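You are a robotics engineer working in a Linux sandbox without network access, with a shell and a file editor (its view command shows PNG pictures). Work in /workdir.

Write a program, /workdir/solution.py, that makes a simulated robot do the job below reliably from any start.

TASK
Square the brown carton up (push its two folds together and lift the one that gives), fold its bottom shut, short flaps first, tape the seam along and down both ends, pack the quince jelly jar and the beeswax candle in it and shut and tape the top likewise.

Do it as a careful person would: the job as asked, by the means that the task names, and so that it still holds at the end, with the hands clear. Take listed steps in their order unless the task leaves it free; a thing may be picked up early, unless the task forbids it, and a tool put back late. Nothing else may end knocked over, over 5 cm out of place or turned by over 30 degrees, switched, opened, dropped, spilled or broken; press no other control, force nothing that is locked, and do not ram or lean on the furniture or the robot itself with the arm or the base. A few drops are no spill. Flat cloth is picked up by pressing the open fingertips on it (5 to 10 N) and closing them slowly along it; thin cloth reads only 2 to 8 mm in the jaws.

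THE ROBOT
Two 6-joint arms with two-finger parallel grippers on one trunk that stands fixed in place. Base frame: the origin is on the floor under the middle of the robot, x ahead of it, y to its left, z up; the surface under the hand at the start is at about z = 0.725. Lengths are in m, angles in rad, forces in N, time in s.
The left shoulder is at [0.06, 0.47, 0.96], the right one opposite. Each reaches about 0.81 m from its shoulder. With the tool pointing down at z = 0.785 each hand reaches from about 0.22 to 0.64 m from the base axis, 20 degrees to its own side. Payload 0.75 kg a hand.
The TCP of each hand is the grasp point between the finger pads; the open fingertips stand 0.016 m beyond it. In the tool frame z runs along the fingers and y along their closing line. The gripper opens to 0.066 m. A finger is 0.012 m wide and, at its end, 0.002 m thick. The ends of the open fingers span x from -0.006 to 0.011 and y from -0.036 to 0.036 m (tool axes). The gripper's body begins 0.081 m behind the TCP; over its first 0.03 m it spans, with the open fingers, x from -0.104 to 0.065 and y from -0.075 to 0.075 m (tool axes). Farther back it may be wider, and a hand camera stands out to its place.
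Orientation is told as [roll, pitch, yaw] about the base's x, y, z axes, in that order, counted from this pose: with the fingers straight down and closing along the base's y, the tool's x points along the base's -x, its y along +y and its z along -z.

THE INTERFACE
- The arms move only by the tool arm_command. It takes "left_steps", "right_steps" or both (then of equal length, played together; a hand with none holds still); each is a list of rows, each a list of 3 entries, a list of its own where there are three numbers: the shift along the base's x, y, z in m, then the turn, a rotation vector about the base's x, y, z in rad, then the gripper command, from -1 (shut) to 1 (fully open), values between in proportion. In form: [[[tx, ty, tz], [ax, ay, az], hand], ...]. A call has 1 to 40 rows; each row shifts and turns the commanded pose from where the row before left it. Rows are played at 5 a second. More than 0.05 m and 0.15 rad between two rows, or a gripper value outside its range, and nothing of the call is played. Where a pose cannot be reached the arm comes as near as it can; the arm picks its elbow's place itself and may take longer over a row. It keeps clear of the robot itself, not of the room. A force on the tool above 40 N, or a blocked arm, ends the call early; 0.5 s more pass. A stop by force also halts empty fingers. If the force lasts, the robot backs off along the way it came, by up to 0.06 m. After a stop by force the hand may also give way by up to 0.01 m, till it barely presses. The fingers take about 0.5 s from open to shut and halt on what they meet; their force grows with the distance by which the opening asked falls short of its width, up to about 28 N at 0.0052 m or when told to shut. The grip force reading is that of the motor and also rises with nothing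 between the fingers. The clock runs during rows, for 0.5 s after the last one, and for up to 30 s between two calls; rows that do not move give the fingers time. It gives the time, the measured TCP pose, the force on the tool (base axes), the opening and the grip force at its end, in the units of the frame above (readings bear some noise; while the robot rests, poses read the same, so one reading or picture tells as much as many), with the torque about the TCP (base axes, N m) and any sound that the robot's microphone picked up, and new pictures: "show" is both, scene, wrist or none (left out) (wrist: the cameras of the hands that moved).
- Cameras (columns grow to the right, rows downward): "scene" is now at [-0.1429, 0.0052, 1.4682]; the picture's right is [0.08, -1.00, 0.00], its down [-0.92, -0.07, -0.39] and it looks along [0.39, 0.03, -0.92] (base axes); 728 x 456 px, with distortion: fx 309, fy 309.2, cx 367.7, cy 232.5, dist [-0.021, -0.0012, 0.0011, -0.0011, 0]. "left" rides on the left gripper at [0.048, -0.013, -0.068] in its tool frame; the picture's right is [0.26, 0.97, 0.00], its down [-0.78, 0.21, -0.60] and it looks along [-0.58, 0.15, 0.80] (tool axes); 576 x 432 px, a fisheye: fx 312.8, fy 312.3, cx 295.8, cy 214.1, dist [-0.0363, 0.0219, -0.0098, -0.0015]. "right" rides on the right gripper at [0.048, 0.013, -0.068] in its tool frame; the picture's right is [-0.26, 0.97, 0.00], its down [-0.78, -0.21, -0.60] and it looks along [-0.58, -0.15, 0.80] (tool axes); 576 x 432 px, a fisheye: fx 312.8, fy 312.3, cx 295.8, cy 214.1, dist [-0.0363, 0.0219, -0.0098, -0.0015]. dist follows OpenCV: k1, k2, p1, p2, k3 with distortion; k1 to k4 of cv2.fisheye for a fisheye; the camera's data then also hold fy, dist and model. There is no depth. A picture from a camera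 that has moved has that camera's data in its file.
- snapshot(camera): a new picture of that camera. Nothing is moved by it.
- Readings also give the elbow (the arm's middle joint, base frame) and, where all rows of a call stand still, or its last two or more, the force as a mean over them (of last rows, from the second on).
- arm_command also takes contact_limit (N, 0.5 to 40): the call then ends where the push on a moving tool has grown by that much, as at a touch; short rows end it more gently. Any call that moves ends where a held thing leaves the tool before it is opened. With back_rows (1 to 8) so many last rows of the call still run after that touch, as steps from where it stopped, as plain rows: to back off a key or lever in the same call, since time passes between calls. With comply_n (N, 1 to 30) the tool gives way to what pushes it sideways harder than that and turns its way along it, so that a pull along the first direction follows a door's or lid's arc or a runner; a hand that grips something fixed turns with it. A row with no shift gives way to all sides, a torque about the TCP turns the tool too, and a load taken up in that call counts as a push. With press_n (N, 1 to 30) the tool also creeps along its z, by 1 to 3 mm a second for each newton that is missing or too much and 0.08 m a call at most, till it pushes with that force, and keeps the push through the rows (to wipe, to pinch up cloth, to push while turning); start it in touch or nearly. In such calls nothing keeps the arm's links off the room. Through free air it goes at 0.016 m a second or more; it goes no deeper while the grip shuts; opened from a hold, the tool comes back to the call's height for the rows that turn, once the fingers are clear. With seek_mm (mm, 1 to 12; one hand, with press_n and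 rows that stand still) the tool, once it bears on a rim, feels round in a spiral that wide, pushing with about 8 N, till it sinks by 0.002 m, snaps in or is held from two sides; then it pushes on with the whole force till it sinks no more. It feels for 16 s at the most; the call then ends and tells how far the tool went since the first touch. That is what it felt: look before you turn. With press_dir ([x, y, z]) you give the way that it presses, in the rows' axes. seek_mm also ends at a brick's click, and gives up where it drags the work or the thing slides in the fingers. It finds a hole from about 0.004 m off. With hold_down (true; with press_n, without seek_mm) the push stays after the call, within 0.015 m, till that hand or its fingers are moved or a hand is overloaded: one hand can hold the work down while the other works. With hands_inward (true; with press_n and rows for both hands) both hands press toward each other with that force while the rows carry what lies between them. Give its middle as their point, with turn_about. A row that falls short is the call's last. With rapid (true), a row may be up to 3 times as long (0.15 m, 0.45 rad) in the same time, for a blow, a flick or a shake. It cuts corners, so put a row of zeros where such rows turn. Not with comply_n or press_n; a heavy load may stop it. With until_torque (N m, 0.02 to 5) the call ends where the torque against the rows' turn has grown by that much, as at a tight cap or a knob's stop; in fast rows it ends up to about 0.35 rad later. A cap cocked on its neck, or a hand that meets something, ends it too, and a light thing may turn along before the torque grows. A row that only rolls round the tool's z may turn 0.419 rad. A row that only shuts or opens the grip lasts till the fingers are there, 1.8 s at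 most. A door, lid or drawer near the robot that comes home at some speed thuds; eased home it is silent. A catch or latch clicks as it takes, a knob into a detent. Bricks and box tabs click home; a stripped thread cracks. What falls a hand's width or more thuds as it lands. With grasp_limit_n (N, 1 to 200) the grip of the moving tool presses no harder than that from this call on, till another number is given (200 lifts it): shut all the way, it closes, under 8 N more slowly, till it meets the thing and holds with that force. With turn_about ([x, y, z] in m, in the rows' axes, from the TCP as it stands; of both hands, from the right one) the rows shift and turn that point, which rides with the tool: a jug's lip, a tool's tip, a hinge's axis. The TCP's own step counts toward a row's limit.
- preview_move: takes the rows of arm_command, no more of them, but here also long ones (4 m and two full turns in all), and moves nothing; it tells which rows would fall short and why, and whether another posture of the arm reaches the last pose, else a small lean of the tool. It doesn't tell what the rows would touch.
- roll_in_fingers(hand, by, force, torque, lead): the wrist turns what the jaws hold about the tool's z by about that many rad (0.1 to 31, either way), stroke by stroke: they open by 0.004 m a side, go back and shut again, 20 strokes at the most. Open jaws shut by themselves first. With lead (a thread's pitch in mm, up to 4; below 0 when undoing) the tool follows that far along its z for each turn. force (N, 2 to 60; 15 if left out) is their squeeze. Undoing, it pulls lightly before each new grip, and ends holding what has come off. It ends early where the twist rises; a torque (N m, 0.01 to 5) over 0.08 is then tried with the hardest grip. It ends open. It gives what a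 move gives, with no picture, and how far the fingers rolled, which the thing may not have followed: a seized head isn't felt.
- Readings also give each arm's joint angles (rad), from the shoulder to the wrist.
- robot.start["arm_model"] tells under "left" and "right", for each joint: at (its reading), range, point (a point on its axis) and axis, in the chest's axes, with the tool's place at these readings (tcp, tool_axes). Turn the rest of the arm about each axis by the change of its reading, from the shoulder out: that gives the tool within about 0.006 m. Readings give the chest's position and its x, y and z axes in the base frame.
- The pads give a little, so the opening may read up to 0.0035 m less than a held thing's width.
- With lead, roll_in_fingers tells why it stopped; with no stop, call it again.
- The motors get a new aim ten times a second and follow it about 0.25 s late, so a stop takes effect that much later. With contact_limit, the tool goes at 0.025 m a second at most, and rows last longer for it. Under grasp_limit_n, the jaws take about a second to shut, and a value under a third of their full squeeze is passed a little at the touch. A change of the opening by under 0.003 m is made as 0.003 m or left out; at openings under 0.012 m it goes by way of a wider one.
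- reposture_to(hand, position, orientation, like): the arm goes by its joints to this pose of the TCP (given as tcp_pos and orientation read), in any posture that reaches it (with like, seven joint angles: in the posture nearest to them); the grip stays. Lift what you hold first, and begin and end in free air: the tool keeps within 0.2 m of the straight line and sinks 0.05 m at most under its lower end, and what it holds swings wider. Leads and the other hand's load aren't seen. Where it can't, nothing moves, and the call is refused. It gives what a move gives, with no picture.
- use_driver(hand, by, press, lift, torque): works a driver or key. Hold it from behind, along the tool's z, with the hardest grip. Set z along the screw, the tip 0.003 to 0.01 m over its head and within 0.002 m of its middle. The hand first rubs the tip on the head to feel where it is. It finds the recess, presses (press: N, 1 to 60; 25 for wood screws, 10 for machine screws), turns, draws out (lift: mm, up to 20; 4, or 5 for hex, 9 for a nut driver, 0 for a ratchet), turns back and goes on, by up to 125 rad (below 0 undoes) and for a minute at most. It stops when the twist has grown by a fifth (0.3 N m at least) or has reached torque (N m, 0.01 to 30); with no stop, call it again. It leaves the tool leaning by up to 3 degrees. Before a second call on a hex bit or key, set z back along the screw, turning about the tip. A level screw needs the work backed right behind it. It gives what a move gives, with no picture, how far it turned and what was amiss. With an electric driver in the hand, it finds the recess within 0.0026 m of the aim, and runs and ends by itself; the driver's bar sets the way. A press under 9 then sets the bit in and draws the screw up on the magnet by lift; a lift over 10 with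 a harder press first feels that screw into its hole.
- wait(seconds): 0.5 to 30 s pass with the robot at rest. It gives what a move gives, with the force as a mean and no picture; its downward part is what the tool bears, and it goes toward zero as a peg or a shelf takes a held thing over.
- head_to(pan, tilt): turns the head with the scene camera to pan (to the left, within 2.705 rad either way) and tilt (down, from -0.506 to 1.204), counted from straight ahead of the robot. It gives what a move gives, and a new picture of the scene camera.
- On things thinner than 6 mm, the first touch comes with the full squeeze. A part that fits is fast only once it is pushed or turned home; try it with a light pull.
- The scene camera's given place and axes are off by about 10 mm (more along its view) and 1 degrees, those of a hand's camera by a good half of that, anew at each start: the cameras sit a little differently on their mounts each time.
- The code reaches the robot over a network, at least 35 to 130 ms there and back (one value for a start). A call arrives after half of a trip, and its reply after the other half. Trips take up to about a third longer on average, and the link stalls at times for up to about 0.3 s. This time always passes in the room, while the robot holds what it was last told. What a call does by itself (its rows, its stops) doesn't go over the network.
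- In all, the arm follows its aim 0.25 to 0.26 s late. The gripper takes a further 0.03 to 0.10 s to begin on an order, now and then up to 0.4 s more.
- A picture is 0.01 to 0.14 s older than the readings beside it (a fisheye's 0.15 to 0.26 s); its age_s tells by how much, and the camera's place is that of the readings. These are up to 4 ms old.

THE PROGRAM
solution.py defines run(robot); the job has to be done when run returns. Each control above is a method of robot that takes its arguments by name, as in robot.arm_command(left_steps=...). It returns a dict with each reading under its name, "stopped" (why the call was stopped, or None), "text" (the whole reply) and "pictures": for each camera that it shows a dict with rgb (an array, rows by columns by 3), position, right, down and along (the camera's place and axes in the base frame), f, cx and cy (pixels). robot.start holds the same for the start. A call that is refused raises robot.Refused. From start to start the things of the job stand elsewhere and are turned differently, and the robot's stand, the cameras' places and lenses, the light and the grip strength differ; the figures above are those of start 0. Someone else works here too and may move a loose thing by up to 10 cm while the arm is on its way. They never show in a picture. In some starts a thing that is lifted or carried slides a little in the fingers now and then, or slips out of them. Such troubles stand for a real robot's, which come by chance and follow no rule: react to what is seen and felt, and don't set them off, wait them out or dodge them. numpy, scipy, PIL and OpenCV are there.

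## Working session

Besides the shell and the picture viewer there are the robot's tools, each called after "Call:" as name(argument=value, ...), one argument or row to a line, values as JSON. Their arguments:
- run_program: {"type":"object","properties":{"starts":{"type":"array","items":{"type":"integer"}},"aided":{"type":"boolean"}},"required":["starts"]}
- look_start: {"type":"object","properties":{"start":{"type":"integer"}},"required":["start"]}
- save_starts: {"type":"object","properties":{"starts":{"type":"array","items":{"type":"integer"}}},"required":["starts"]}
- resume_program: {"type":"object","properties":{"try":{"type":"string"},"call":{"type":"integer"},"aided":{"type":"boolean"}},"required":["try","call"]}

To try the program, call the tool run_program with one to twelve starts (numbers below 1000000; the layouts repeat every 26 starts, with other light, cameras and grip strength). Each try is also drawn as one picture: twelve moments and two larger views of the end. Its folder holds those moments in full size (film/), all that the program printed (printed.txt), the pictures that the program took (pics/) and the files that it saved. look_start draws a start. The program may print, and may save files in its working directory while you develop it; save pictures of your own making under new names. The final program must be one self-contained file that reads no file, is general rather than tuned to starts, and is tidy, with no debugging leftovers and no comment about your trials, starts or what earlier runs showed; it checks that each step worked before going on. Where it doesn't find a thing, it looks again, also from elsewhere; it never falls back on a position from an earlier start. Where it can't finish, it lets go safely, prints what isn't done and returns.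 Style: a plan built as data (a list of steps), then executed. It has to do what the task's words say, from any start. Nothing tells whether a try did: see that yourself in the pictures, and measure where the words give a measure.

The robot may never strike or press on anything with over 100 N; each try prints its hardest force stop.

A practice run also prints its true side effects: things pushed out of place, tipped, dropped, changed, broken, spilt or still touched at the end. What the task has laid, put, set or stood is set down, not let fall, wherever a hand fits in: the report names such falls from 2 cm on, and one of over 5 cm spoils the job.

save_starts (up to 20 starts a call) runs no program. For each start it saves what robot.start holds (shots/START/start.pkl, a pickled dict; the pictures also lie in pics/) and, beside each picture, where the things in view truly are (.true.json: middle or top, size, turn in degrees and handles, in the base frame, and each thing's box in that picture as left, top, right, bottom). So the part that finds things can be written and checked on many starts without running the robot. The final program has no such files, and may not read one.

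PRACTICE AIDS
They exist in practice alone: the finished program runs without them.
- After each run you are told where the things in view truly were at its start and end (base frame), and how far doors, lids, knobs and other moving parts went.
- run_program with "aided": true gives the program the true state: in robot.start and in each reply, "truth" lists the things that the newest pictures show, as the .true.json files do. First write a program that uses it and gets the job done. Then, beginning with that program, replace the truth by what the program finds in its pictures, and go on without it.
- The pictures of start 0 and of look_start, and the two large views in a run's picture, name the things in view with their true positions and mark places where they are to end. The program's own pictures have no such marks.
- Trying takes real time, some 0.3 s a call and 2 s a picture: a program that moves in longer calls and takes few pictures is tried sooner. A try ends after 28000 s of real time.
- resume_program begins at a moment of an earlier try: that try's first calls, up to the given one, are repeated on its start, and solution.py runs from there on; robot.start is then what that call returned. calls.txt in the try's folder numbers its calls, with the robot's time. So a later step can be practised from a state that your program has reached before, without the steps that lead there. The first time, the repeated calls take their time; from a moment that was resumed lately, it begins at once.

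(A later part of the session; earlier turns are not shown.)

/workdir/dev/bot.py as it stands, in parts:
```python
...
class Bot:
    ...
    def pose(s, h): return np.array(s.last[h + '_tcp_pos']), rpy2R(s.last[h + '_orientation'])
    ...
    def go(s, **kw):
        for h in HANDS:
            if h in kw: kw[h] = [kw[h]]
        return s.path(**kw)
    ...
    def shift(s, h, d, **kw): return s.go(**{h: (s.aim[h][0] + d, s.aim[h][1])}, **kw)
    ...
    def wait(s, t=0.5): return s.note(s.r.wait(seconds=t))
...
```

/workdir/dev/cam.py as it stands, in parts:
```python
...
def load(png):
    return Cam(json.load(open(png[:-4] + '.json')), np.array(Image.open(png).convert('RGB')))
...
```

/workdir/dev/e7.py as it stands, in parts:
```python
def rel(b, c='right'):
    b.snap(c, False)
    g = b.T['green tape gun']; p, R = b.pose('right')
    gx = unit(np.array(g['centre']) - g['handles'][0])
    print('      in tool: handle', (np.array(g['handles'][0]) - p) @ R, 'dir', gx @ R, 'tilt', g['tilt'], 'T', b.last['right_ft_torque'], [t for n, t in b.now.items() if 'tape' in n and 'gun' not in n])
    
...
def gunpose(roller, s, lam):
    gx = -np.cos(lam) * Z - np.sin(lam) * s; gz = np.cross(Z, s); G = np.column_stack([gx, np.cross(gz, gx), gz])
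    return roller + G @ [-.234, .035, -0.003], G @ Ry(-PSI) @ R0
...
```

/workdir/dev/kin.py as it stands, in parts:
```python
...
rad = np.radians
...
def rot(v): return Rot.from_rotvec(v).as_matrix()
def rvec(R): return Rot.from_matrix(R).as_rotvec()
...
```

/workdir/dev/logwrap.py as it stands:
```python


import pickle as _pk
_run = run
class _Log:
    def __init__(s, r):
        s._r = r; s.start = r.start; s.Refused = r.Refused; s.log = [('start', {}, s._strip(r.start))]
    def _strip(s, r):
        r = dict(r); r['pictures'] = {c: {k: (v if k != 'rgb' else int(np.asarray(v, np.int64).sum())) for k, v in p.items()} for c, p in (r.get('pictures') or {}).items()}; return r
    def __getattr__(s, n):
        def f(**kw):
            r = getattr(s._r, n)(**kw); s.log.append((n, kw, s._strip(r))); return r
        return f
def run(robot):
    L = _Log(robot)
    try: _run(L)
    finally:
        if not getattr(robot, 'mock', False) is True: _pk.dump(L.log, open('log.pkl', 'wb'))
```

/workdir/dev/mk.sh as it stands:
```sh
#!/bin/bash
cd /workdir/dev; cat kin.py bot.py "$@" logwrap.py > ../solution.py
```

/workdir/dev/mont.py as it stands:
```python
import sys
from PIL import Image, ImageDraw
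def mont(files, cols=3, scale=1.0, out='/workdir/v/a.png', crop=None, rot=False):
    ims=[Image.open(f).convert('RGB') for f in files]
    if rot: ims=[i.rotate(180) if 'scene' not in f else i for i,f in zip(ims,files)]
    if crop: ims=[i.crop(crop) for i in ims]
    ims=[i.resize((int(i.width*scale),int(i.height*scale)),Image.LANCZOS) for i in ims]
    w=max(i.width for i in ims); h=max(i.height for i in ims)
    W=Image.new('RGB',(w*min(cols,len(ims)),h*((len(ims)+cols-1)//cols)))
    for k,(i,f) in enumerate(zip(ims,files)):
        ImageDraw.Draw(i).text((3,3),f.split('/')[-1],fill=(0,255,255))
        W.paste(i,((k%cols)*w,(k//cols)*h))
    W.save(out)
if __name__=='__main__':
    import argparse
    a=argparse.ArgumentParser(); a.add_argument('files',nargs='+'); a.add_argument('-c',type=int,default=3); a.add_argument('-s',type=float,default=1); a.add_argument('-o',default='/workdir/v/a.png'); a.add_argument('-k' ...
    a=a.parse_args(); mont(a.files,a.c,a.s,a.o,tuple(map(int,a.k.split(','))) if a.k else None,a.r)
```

Call:
run_program(
  starts=[0,5],
  aided=true,
)

```text
start 0: the program ran to its end; ended at 54 s after 41 calls; force stops 0; side effects: gift tape gun is still touched; picture: runs/013_start0/film.png
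truly, at the start (base frame, m): brown carton middle [0.354, 0.005, 0.727], turned -75.0 degrees; quince jelly jar middle [0.427, 0.326, 0.763], turned -84.0 degrees; brown carton inside top [0.311, -0.007, 0.793], turned -75.0 degrees; beeswax candle middle [0.337, 0.317, 0.76], turned 6.0 degrees; brown carton left bottom flap middle [0.268, 0.018, 0.733], turned to 0.0 degrees (shut 90.0, open 0.0); brown carton front bottom flap middle [0.273, -0.017, 0.727], turned to 0.0 degrees (shut 90.0, open 0.0); brown carton left wall middle [0.345, 0.039, 0.733], turned to 2.0 degrees (shut 90.0, open 0.0); brown carton back bottom flap middle [0.306, -0.142, 0.735], turned to 0.0 degrees (shut 90.0, open 0.0); brown carton left top flap middle [0.423, 0.059, 0.733], turned to 0.0 degrees (shut 90.0, open 0.0); brown carton back wall middle [0.387, -0.121, 0.735], turned to 178.0 degrees (shut 90.0, open 0.0); brown carton front top flap middle [0.435, 0.026, 0.727], turned to 0.0 degrees (shut 90.0, open 0.0); gift tray middle [0.382, 0.321, 0.732], turned -84.0 degrees; brown carton back top flap middle [0.468, -0.1, 0.735], turned to 0.0 degrees (shut 90.0, open 0.0); green tape gun middle [0.383, -0.346, 0.754], turned 7.0 degrees
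truly, at the end (base frame, m): quince jelly jar middle [0.427, 0.326, 0.763], turned -84.0 degrees; brown carton inside top [0.306, 0.011, 0.793], turned -76.0 degrees; beeswax candle middle [0.337, 0.317, 0.76], turned 6.0 degrees; brown carton back wall middle [0.38, -0.105, 0.735], turned to 178.0 degrees (shut 90.0, open 0.0); green tape gun middle [0.476, -0.249, 0.873], turned 153.0 degrees; brown carton back top flap middle [0.462, -0.085, 0.735], turned to 0.0 degrees (shut 90.0, open 0.0); brown carton right top flap middle [0.466, -0.12, 0.729], turned to 0.0 degrees (shut 90.0, open 0.0); brown carton front top flap middle [0.431, 0.042, 0.727], turned to 0.0 degrees (shut 90.0, open 0.0); brown carton back bottom flap middle [0.299, -0.124, 0.735], turned to 0.0 degrees (shut 90.0, open 0.0); brown carton left wall middle [0.341, 0.056, 0.733], turned to 2.0 degrees (shut 90.0, open 0.0); brown carton left top flap middle [0.419, 0.075, 0.733], turned to 0.0 degrees (shut 90.0, open 0.0); brown carton front bottom flap middle [0.268, 0.002, 0.727], turned to 0.0 degrees (shut 90.0, open 0.0); brown carton left bottom flap middle [0.264, 0.037, 0.733], turned to 0.0 degrees (shut 90.0, open 0.0); carton leaflet middle [0.747, -0.074, 0.858], turned -106.0 degrees; gift tray middle [0.382, 0.321, 0.732], turned -84.0 degrees
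truly, parts that move: brown carton left bottom flap turns from 90 (shut) to 0 (open) degrees: 0 at the start, 0 to 0 on the way, 0 at the end; brown carton front bottom flap turns from 90 (shut) to 0 (open) degrees: 0 at the start, 0 to 0 on the way, 0 at the end; brown carton left wall turns from 90 (shut) to 0 (open) degrees: 2 at the start, 2 to 2 on the way, 2 at the end; brown carton back bottom flap turns from 90 (shut) to 0 (open) degrees: 0 at the start, 0 to 0 on the way, 0 at the end; brown carton left top flap turns from 90 (shut) to 0 (open) degrees: 0 at the start, 0 to 0 on the way, 0 at the end; brown carton back wall turns from 90 (shut) to 0 (open) degrees: 178 at the start, 178 to 178 on the way, 178 at the end; brown carton front top flap turns from 90 (shut) to 0 (open) degrees: 0 at the start, 0 to 0 on the way, 0 at the end; brown carton back top flap turns from 90 (shut) to 0 (open) degrees: 0 at the start, 0 to 0 on the way, 0 at the end
[ 0. -1.  1.] [ 0.1 -0.3 -0.4] F [3.4, -0.2, -3.6] op 0.0218 
      in tool: handle [-0.009 -0.002 -0.01 ] dir [-0.497  0.191  0.846] tilt 106 T [-0.12, 0.23, 0.06] []
touch r t 37.8 p [ 0.495 -0.268  0.969] e [ 1. -1. 27.] [ 1.2 -2.4 -0.6] F [0.6, -0.5, 2.2] op 0.0218 stopped in row 15 (right hand): the force on the tool changed by as much as was asked; the commanded pose now lies on the row's line, as far along as the tool got
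      in tool: handle [-0.009 -0.003 -0.009] dir [-0.512  0.188  0.838] tilt 107 T [0.14, -0.12, -0.08] []
 r t 39.5 p [ 0.466 -0.268  0.968] e [ 2. -1. -0.] [-0.1  0.3 -0.1] F [3.5, 1.0, 1.5] op 0.0218 
      in tool: handle [-0.009 -0.002 -0.009] dir [-0.5    0.183  0.846] tilt 107 T [0.1, -0.02, 0.02] []
 r t 41.1 p [ 0.437 -0.271  0.968] e [ 2. -3. -0.] [-0.4  0.4 -0.1] F [3.5, -0.5, 0.2] op 0.0218 
      in tool: handle [-0.01  -0.002 -0.01 ] dir [-0.488  0.183  0.853] tilt 107 T [0.05, 0.01, 0.03] []
 r t 42.7 p [ 0.407 -0.269  0.968] e [ 2. -1. -0.] [-0.5  0.2  0. ] F [2.7, -1.0, 0.3] op 0.0218 
      in tool: handle [-0.009 -0.003 -0.009] dir [-0.496  0.192  0.847] tilt 107 T [-0.01, 0.01, 0.02] []
 r t 44.3 p [ 0.376 -0.27   0.969] e [ 1. -2. -0.] [-0.5  0.5 -0.1] F [3.7, -0.4, -1.0] op 0.0218 
      in tool: handle [-0.009 -0.002 -0.01 ] dir [-0.498  0.182  0.848] tilt 107 T [-0.08, 0.07, 0.06] []
 r t 45.7 p [ 0.372 -0.27   0.99 ] e [-3. -2. -9.] [-0.8  1.9 -0.2] F [0.3, 0.2, -6.5] op 0.0218 
      in tool: handle [-0.009 -0.002 -0.01 ] dir [-0.499  0.187  0.846] tilt 106 T [-0.08, 0.07, -0.07] []
lam-5 r t 47.8 p [ 0.441 -0.262  0.989] e [-5.  1. -4.] [-0.6  0.3  0.4] F [-2.8, 0.3, -5.6] op 0.0218 
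      in tool: handle [-0.009 -0.001 -0.009] dir [-0.501  0.184  0.846] tilt 106 T [-0.07, 0.01, -0.06] []
lam-20 r t 49.8 p [ 0.5   -0.263  0.966] e [-4.  0. -4.] [-0.7  0.1  0.6] F [-3.8, -0.2, -4.6] op 0.0218 
      in tool: handle [-0.01  -0.    -0.007] dir [-0.497  0.188  0.847] tilt 106 T [-0.09, -0.1, -0.03] []
lam-35 r t 51.8 p [ 0.552 -0.264  0.929] e [-2. -1. -5.] [-0.6 -0.5  0.5] F [-5.7, -0.4, -4.6] op 0.0218 
      in tool: handle [-0.009  0.001 -0.006] dir [-0.498  0.188  0.846] tilt 104 T [-0.14, -0.22, -0.02] []
 r t 54.0 p [ 0.515 -0.265  0.958] e [  2.  -2. -16.] [-0.6  1.3  0.4] F [5.3, 0.5, -4.0] op 0.0218 
      in tool: handle [-0.01   0.    -0.007] dir [-0.498  0.194  0.845] tilt 104 T [-0.11, -0.14, 0.07] []
   TRUE bbf=0 btf=0 bw=178 fbf=0 ftf=0 gun [0.476, -0.249, 0.873] y153.0 t104 lbf=0 ltf=0 lw=2

start 5: the program ran to its end; ended at 51 s after 41 calls; force stops 0; side effects: gift tape gun is still touched; picture: runs/013_start5/film.png
truly, at the start (base frame, m): brown carton middle [0.341, 0.059, 0.727], turned -75.0 degrees; quince jelly jar middle [0.444, 0.301, 0.763], turned -76.0 degrees; brown carton inside top [0.298, 0.047, 0.793], turned -75.0 degrees; beeswax candle middle [0.356, 0.28, 0.76], turned 14.0 degrees; brown carton back wall middle [0.375, -0.066, 0.735], turned to 178.0 degrees (shut 90.0, open 0.0); brown carton back bottom flap middle [0.294, -0.088, 0.735], turned to 0.0 degrees (shut 90.0, open 0.0); brown carton back top flap middle [0.456, -0.045, 0.735], turned to 0.0 degrees (shut 90.0, open 0.0); brown carton left wall middle [0.332, 0.093, 0.733], turned to 2.0 degrees (shut 90.0, open 0.0); brown carton front bottom flap middle [0.26, 0.037, 0.727], turned to 0.0 degrees (shut 90.0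, open 0.0); brown carton left bottom flap middle [0.255, 0.072, 0.733], turned to 0.0 degrees (shut 90.0, open 0.0); brown carton front top flap middle [0.422, 0.081, 0.727], turned to 0.0 degrees (shut 90.0, open 0.0); brown carton left top flap middle [0.409, 0.114, 0.733], turned to 0.0 degrees (shut 90.0, open 0.0); gift tray middle [0.4, 0.29, 0.732], turned -76.0 degrees; green tape gun middle [0.357, -0.372, 0.754], turned -1.0 degrees
truly, at the end (base frame, m): quince jelly jar middle [0.444, 0.301, 0.763], turned -76.0 degrees; brown carton inside top [0.298, 0.047, 0.793], turned -75.0 degrees; beeswax candle middle [0.356, 0.28, 0.76], turned 14.0 degrees; brown carton back wall middle [0.375, -0.066, 0.735], turned to 178.0 degrees (shut 90.0, open 0.0); brown carton back top flap middle [0.456, -0.045, 0.735], turned to 0.0 degrees (shut 90.0, open 0.0); brown carton right wall middle [0.384, -0.101, 0.729], turned to 2.0 degrees (shut 90.0, open 0.0); brown carton right top flap middle [0.461, -0.08, 0.729], turned to -0.0 degrees (shut 90.0, open 0.0); green tape gun middle [0.449, -0.27, 0.889], turned -173.0 degrees; brown carton back bottom flap middle [0.294, -0.088, 0.735], turned to 0.0 degrees (shut 90.0, open 0.0); brown carton front top flap middle [0.422, 0.081, 0.727], turned to 0.0 degrees (shut 90.0, open 0.0); brown carton left wall middle [0.332, 0.093, 0.733], turned to 2.0 degrees (shut 90.0, open 0.0); brown carton left top flap middle [0.409, 0.114, 0.733], turned to 0.0 degrees (shut 90.0, open 0.0); brown carton front bottom flap middle [0.26, 0.037, 0.727], turned to 0.0 degrees (shut 90.0, open 0.0); brown carton left bottom flap middle [0.255, 0.072, 0.733], turned to 0.0 degrees (shut 90.0, open 0.0); gift tray middle [0.4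, 0.29, 0.732], turned -76.0 degrees; carton leaflet middle [0.76, 0.068, 0.858], turned -78.0 degrees
truly, parts that move: brown carton back wall turns from 90 (shut) to 0 (open) degrees: 178 at the start, 178 to 178 on the way, 178 at the end; brown carton back bottom flap turns from 90 (shut) to 0 (open) degrees: 0 at the start, 0 to 0 on the way, 0 at the end; brown carton back top flap turns from 90 (shut) to 0 (open) degrees: 0 at the start, 0 to 0 on the way, 0 at the end; brown carton left wall turns from 90 (shut) to 0 (open) degrees: 2 at the start, 2 to 2 on the way, 2 at the end; brown carton front bottom flap turns from 90 (shut) to 0 (open) degrees: 0 at the start, 0 to 0 on the way, 0 at the end; brown carton left bottom flap turns from 90 (shut) to 0 (open) degrees: 0 at the start, 0 to 0 on the way, 0 at the end; brown carton front top flap turns from 90 (shut) to 0 (open) degrees: 0 at the start, 0 to 0 on the way, 0 at the end; brown carton left top flap turns from 90 (shut) to 0 (open) degrees: 0 at the start, 0 to 0 on the way, 0 at the end
 -0.263  1.018] e [ 0.  4. 16.] [ 1.6 -1.  -0.8] F [-1.8, 0.7, 16.1] op 0.0241 
      in tool: handle [-0.033 -0.009  0.03 ] dir [-0.773 -0.022  0.634] tilt 90 T [0.17, 0.7, -0.07] []
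touch r t 34.3 p [ 0.496 -0.263  1.016] e [ 3.  4. 75.] [ 2.1 -2.1 -0.9] F [-1.3, -0.7, 0.6] op 0.0248 stopped in row 4 (right hand): the force on the tool changed by as much as was asked; the commanded pose now lies on the row's line, as far along as the tool got
      in tool: handle [-0.033 -0.01   0.029] dir [-0.779 -0.04   0.626] tilt 90 T [0.02, 0.1, -0.02] []
 r t 36.0 p [ 0.469 -0.264  1.018] e [ 3. -1.  1.] [0.1 0.1 0.2] F [4.0, 0.4, 2.8] op 0.023 
      in tool: handle [-0.032 -0.006  0.029] dir [-0.779  0.046  0.626] tilt 90 T [-0.02, 0.1, 0.09] []
 r t 37.6 p [ 0.439 -0.264  1.017] e [ 3. -1.  1.] [-0.2  0.   0.3] F [3.0, 0.6, 1.8] op 0.022 
      in tool: handle [-0.033 -0.002  0.029] dir [-0.756  0.121  0.643] tilt 90 T [0.08, 0.0, 0.05] []
 r t 39.2 p [ 0.409 -0.263  1.017] e [ 3. -0.  1.] [-0.3 -0.1  0.4] F [3.8, 0.5, 0.8] op 0.0218 
      in tool: handle [-0.032 -0.002  0.029] dir [-0.755  0.132  0.642] tilt 90 T [0.14, 0.01, 0.04] []
 r t 40.8 p [ 0.379 -0.263  1.017] e [ 3. -0.  1.] [-0.4 -0.1  0.4] F [3.1, 0.3, 1.2] op 0.0218 
      in tool: handle [-0.032 -0.001  0.029] dir [-0.754  0.132  0.643] tilt 90 T [-0.03, 0.04, 0.03] []
 r t 42.2 p [ 0.376 -0.265  1.036] e [ -1.  -2. -10.] [-0.9  1.6  0.1] F [0.8, 0.4, -6.1] op 0.0218 
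      in tool: handle [-0.033 -0.002  0.029] dir [-0.755  0.126  0.643] tilt 89 T [0.04, 0.16, -0.05] []
lam-5 r t 44.4 p [ 0.444 -0.256  1.04 ] e [-3. -1. -1.] [-0.7 -0.1  0.6] F [-2.6, -0.8, -5.2] op 0.0218 
      in tool: handle [-0.033 -0.002  0.027] dir [-0.771  0.126  0.624] tilt 87 T [0.03, -0.06, -0.03] []
lam-20 r t 46.4 p [ 0.503 -0.255  1.015] e [-1. -1. -3.] [-0.7 -0.8  1.2] F [-2.9, -0.4, -4.5] op 0.0218 
      in tool: handle [-0.033 -0.003  0.025] dir [-0.774  0.131  0.62 ] tilt 87 T [0.02, -0.24, -0.05] []
lam-35 r t 48.5 p [ 0.552 -0.254  0.977] e [-2.  1. -5.] [-0.1 -1.3  1.3] F [-5.9, -0.5, -4.9] op 0.0218 
      in tool: handle [-0.035 -0.003  0.024] dir [-0.782  0.15   0.606] tilt 87 T [0.01, -0.35, 0.01] []
 r t 50.7 p [ 0.518 -0.257  1.006] e [  4.  -2. -16.] [-0.   0.5  1. ] F [7.7, -0.2, -4.9] op 0.0218 
      in tool: handle [-0.035 -0.002  0.023] dir [-0.777  0.14   0.613] tilt 88 T [0.06, -0.28, 0.06] []
   TRUE bbf=0 btf=0 bw=178 fbf=0 ftf=0 gun [0.449, -0.27, 0.889] y-173.0 t88 lbf=0 ltf=0 lw=2 rbf=-0
```

```bash
cd /workdir; for s in 0 5; do grep 'in tool' runs/013_start$s/printed.txt | head -3; done; python3 dev/mont.py $(ls runs/013_start0/pics/*left.png | sed -n '3p;5p;7p') $(ls runs/013_start5/pics/*left.png | sed -n '3p;7p') $(ls runs/013_start5/pics/*right.png | tail -n 1) -c 3 -s 1 -r
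```

```text
      in tool: handle [-0.008  0.001 -0.009] dir [-0.469  0.168  0.867] tilt 83 T [-0.1, 0.02, -0.02] []
      in tool: handle [-0.01  -0.001 -0.009] dir [-0.464  0.196  0.864] tilt 106 T [-0.15, 0.2, 0.06] []
      in tool: handle [-0.009 -0.002 -0.01 ] dir [-0.497  0.191  0.846] tilt 106 T [-0.12, 0.23, 0.06] []
      in tool: handle [-0.009 -0.002 -0.008] dir [-0.519  0.163  0.839] tilt 81 T [-0.06, 0.04, 0.01] []
      in tool: handle [-0.033 -0.008  0.033] dir [-0.723  0.014  0.691] tilt 91 T [-0.07, 0.15, 0.06] []
      in tool: handle [-0.033 -0.009  0.03 ] dir [-0.773 -0.022  0.634] tilt 90 T [0.17, 0.7, -0.07] []
```

View /workdir/v/a.png

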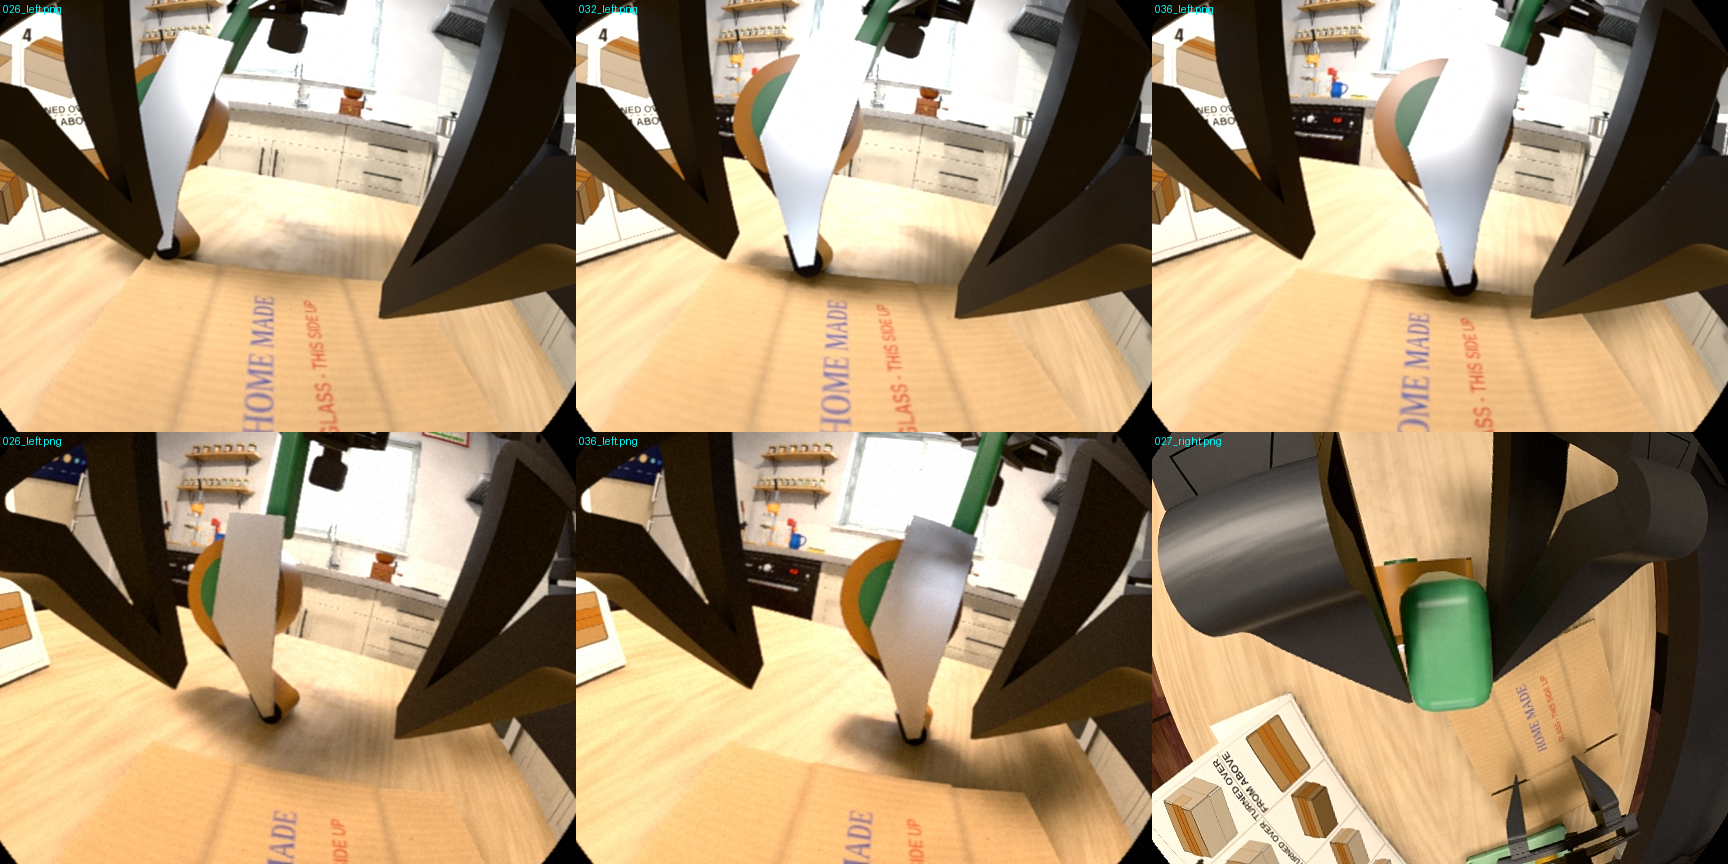

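```bash
cd /workdir; python3 - <<'EOF'
import pickle
L=pickle.load(open('runs/013_start5/log.pkl','rb'))
for i,(n,kw,r) in enumerate(L[:22]): print(i,n,r.get('clock'),r.get('right_tcp_pos'),r.get('right_ft_force'),r.get('right_opening'),r.get('right_grasp_force'))
EOF
cat > dev/e8.py <<'EOF'
def run(robot):
    b = Bot(robot); s = -X
    p0, R0_ = b.pose('right'); p1, R1 = gunpose(np.array([0.50, -0.27, 0.85]), s, rad(10))
    b.wait(3); rel(b)
    for t in np.linspace(0, 1, 9)[1:]:
        b.go(right=(p0 + t * (p1 - p0), rot(t * rvec(R1 @ R0_.T)) @ R0_), w=0.08, quiet=True); rel(b)
    for i in range(3):
        b.shift('right', 0.15 * Y, quiet=True); b.shift('right', -0.15 * Y, quiet=True); rel(b)
EOF
sed -n '1,/^def run/p' dev/e7.py | head -n -1 > dev/gun.py; dev/mk.sh gun.py e8.py
```

```text
0 start 0.0 [0.3505, -0.0302, 0.9919] [0.5, 0.4, 0.2] 0.0661 0.1
1 head_to 1.2 [0.3508, -0.0304, 0.9919] [0.8, 1.7, 1.0] 0.0661 0.0
2 snapshot None None None None None
3 arm_command 4.4 [0.2746, -0.3861, 0.9114] [2.3, 0.7, -0.4] 0.0529 0.0
4 arm_command 6.5 [0.2764, -0.3854, 0.8082] [0.9, -0.1, 1.1] 0.0529 0.1
5 arm_command 7.3 [0.2744, -0.3882, 0.8038] [-0.9, -0.3, 1.0] 0.0529 0.0
6 arm_command 8.7 [0.2732, -0.3878, 0.7447] [0.0, -0.2, 0.8] 0.0529 0.1
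7 arm_command 9.4 [0.2716, -0.3879, 0.7446] [-1.8, -0.3, -1.7] 0.0529 0.0
8 arm_command 13.0 [0.2703, -0.3876, 0.7447] [-0.3, 0.4, -0.5] 0.0221 12.0
9 arm_command 17.1 [0.3541, -0.3887, 0.9008] [-2.2, -1.0, -2.4] 0.0221 11.8
10 arm_command 18.7 [0.3542, -0.3892, 0.901] [-2.6, -0.7, -1.8] 0.0218 23.2
11 arm_command 20.8 [0.4255, -0.3891, 0.9417] [-3.9, 0.3, 1.4] 0.0218 23.3
12 arm_command 22.8 [0.4285, -0.3903, 0.9953] [1.7, 0.7, -5.5] 0.0218 23.3
13 snapshot None None None None None
14 arm_command 27.4 [0.4952, -0.2716, 1.0186] [4.6, 0.1, -1.8] 0.0236 24.1
15 snapshot None None None None None
16 arm_command 31.4 [0.4951, -0.2714, 1.0187] [4.2, 1.1, -3.4] 0.0234 24.6
17 arm_command 32.2 [0.4939, -0.2639, 1.0183] [1.9, 0.0, 8.3] 0.0236 24.1
18 arm_command 32.9 [0.4943, -0.2634, 1.0175] [-1.8, 0.7, 16.1] 0.0241 24.1
19 snapshot None None None None None
20 arm_command 34.3 [0.4965, -0.263, 1.0165] [-1.3, -0.7, 0.6] 0.0248 24.1
21 snapshot None None None None None
```

```bash
cd /workdir; ls; ls dev runs; cat dev/kin.py; cat dev/bot.py
```

```text
dev
pics
runs
shots
solution.py
start0
v
dev:
base0.py
bot.py
cam.py
e1.py
e2.py
e3.py
e4.py
e5.py
e6.py
e7.py
e8.py
gun.py
kin.py
logwrap.py
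mk.sh
mock.py
mont.py
t1.py
t2.py
t3.py

runs:
003_start1
004_start1
005_start1
006_start1
007_start1
008_start1
009_start1
010_start1
011_start1
012_start1
013_start0
013_start5
import numpy as np
from scipy.spatial.transform import Rotation as Rot
R0 = np.diag([-1., 1., -1.])
X, Y, Z = np.eye(3)
rad = np.radians
def rpy2R(o): return Rot.from_euler('xyz', o).as_matrix() @ R0
def R2rpy(R): return Rot.from_matrix(R @ R0.T).as_euler('xyz')
def rot(v): return Rot.from_rotvec(v).as_matrix()
def rvec(R): return Rot.from_matrix(R).as_rotvec()
def unit(v):
    v = np.asarray(v, float); return v / np.linalg.norm(v)
def frame(z, y):
    z = unit(z); y = np.asarray(y, float); y = unit(y - z * (y @ z)); return np.column_stack([np.cross(y, z), y, z])
SH = {'left': np.array([0.06, 0.47, 0.96]), 'right': np.array([0.06, -0.47, 0.96])}
LIM = np.array([[-3.054, 3.054], [-1.815, 1.2217], [0.035, 3.1067], [-3.054, 3.054], [-1.8326, 2.199], [-3.054, 3.054]])
def Ry(a): c, s = np.cos(a), np.sin(a); return np.array([[c, 0, s], [0, 1, 0], [-s, 0, c]])
def Rz(a): c, s = np.cos(a), np.sin(a); return np.array([[c, -s, 0], [s, c, 0], [0, 0, 1]])
def Rx(a): c, s = np.cos(a), np.sin(a); return np.array([[1, 0, 0], [0, c, -s], [0, s, c]])
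def fk(h, q, full=False):
    g = 1 if h == 'right' else -1
    A = Rz(g * q[0]); B = A @ Ry(q[1]); el = SH[h] + B @ [0.06, 0, 0.3]
    C = B @ Ry(q[2]); D = C @ Rz(g * q[3]); wr = el + C @ [0, 0, 0.3]
    E = D @ Ry(q[4]); F = E @ Rz(g * q[5]); p = wr + F @ [0, 0, 0.2]
    if full: return p, F, [SH[h], SH[h], el, el, wr, wr], [g * Z, A[:, 1], A[:, 1], g * C[:, 2], D[:, 1], g * E[:, 2]]
    return p, F
def ik(h, p, R):
    g = 1 if h == 'right' else -1
    w = np.asarray(p) - 0.2 * R[:, 2] - SH[h]
    a = np.arctan2(w[1], w[0]); r = np.hypot(w[0], w[1]); d = np.linalg.norm(w); l1 = np.hypot(.06, .3); off = np.arctan2(.06, .3)
    c = (d * d - l1 * l1 - .09) / (2 * l1 * .3)
    if abs(c) > 1: return []
    e = np.arccos(c); q2 = np.arctan2(r, w[2]) - np.arctan2(.3 * np.sin(e), l1 + .3 * np.cos(e)) - off; q3 = e + off
    M = (Rz(a) @ Ry(q2 + q3)).T @ R
    out = []
    for s in (1, -1):
        q5 = s * np.arccos(np.clip(M[2, 2], -1, 1)); q4 = np.arctan2(s * M[1, 2], s * M[0, 2]); q6 = np.arctan2(s * M[2, 1], -s * M[2, 0])
        out.append(np.array([g * a, q2, q3, g * q4, q5, g * q6]))
    return out
def margin(q): return np.min(np.minimum(q - LIM[:, 0], LIM[:, 1] - q))
def joints(L, h): return np.delete(np.array(L[h + '_joint angles']), 2)
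np.set_printoptions(precision=3, suppress=True, linewidth=200)
HANDS = ('left', 'right')
TABLE = 0.725
def lookat(hand, campos, target, y):
    cp = np.array([0.048, 0.013 if hand == 'right' else -0.013, -0.068])
    al = unit([-0.58, -0.15 if hand == 'right' else 0.15, 0.80])
    A = frame(al, [0, 1, 0]); B = frame(np.array(target) - campos, y)
    R = B @ A.T
    return np.array(campos) - R @ cp, R
class Bot:
    def __init__(s, robot):
        s.r = robot; s.last = robot.start; s.T = {}
        s.aim = {h: s.pose(h) for h in HANDS}
        s.grip = {h: float(np.clip(s.last[h + '_opening'] / 0.033 - 1, -1, 1)) for h in HANDS}
        for h in HANDS:
            if s.last[h + '_grasp_force'] > 5: s.grip[h] = -1
        s.note(robot.start)
    def note(s, r):
        if 'left_tcp_pos' in r: s.last = r
        if r.get('truth'):
            s.now = {t['name'].replace('brown carton ', ''): t for t in r['truth']}; s.T.update(s.now)
        return r
    def pose(s, h): return np.array(s.last[h + '_tcp_pos']), rpy2R(s.last[h + '_orientation'])
    def sync(s, *hs):
        for h in hs: s.aim[h] = s.pose(h)
    def show(s, tag, h):
        L = s.last; p, R = s.pose(h); cp, cR = s.aim[h]
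        snd = [l for l in L['text'].split('\n') if 'sound' in l.lower()]
        print(tag, h[0], 't', L['clock'], 'p', p, 'e', np.round((p - cp) * 1000), np.round(np.degrees(rvec(R @ cR.T)), 1), 'F', L[h + '_ft_force'], 'op', L[h + '_opening'], L['stopped'] or '', *snd)
    def path(s, v=0.03, w=0.12, tag='', quiet=False, **kw):
        ways = {h: kw.pop(h) for h in HANDS if h in kw}
        rows = {h: [] for h in ways}
        for k in range(len(next(iter(ways.values())))):
            n = 1; d = {}
            for h, way in ways.items():
                t = way[k]
                if len(t) > 2: s.grip[h] = float(t[2])
                dp = np.array(t[0]) - s.aim[h][0]; dr = rvec(t[1] @ s.aim[h][1].T)
                n = max(n, int(np.ceil(np.linalg.norm(dp) / v - 1e-6)), int(np.ceil(np.linalg.norm(dr) / w - 1e-6)))
                d[h] = dp, dr; s.aim[h] = np.array(t[0], float), t[1]
            for h, (dp, dr) in d.items(): rows[h] += [[(dp / n).tolist(), (dr / n).tolist(), s.grip[h]]] * n
        N = len(next(iter(rows.values()))); show = kw.pop('show', None)
        for i in range(0, N, 40):
            a = {h + '_steps': r[i:i + 40] for h, r in rows.items()}
            if show and i + 40 >= N: a['show'] = show
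            s.note(s.r.arm_command(**a, **kw))
            if s.last['stopped']: break
        if not quiet:
            for h in ways: s.show(tag, h)
        if s.last['stopped']: s.sync(*ways)
        return s.last
    def go(s, **kw):
        for h in HANDS:
            if h in kw: kw[h] = [kw[h]]
        return s.path(**kw)
    def free(s, n=2, **kw):
        hs = [h for h in HANDS if h in kw]; tag = kw.pop('tag', 'free')
        for i in range(n):
            s.sync(*hs); s.go(quiet=True, **kw)
        for h in hs: s.show(tag, h)
    def shift(s, h, d, **kw): return s.go(**{h: (s.aim[h][0] + d, s.aim[h][1])}, **kw)
    def hand(s, h, g, n=3, **kw):
        s.grip[h] = g; s.note(s.r.arm_command(**{h + '_steps': [[[0, 0, 0], [0, 0, 0], g]] * n}, **kw)); s.show('grip', h)
    def wait(s, t=0.5): return s.note(s.r.wait(seconds=t))
    def snap(s, c='scene', say=True):
        r = s.note(s.r.snapshot(camera=c))
        if say and r.get('truth'): s.state()
        return r['pictures'][c]
    def state(s):
        o = []
        for n, t in s.now.items():
            if 'now' in t: o.append(''.join(w[0] for w in n.split()) + '=%.0f' % t['now'])
            elif n in ('brown carton', 'green tape gun'): o.append(f"{n[-3:]} {t['centre']} y{t['yaw']} t{t['tilt']}")
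            elif 'tape' in n: o.append(str(t))
        print('   TRUE', ' '.join(sorted(o)))
    def best_q(s, h, p, R, ref=None):
        ref = joints(s.last, h) if ref is None else ref
        qs = [q + [0, 0, 0, a, 0, c] for q in ik(h, p, R) for a in (0,) for c in (0,)]
        qs = [q for q in qs if margin(q) > 0.02]
        return min(qs, key=lambda q: np.abs(q - ref).sum())
    def travel(s, v=0.04, w=0.13, **kw):
        ways = {}
        for h in HANDS:
            if h in kw:
                t = kw.pop(h); q0 = joints(s.last, h); q1 = s.best_q(h, t[0], t[1]); s.sync(h)
                if len(t) > 2: s.grip[h] = t[2]
                ways[h] = q0, q1
        n = max(int(np.ceil(np.abs(q1 - q0).max() / 0.09)) for q0, q1 in ways.values()) + 1
        r = s.path(v=v, w=w, **{h: [fk(h, q0 + (q1 - q0) * k / n) for k in range(1, n + 1)] for h, (q0, q1) in ways.items()}, **kw)
        for h, (q0, q1) in ways.items(): print('   q', np.degrees(joints(s.last, h)).round(), np.degrees(q1).round())
        return r
def gunpose(roller, s, lam):
    gx = -np.cos(lam) * Z - np.sin(lam) * s; gz = np.cross(Z, s); G = np.column_stack([gx, np.cross(gz, gx), gz])
    return roller + G @ [-.19, .035, 0], G @ R0
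```

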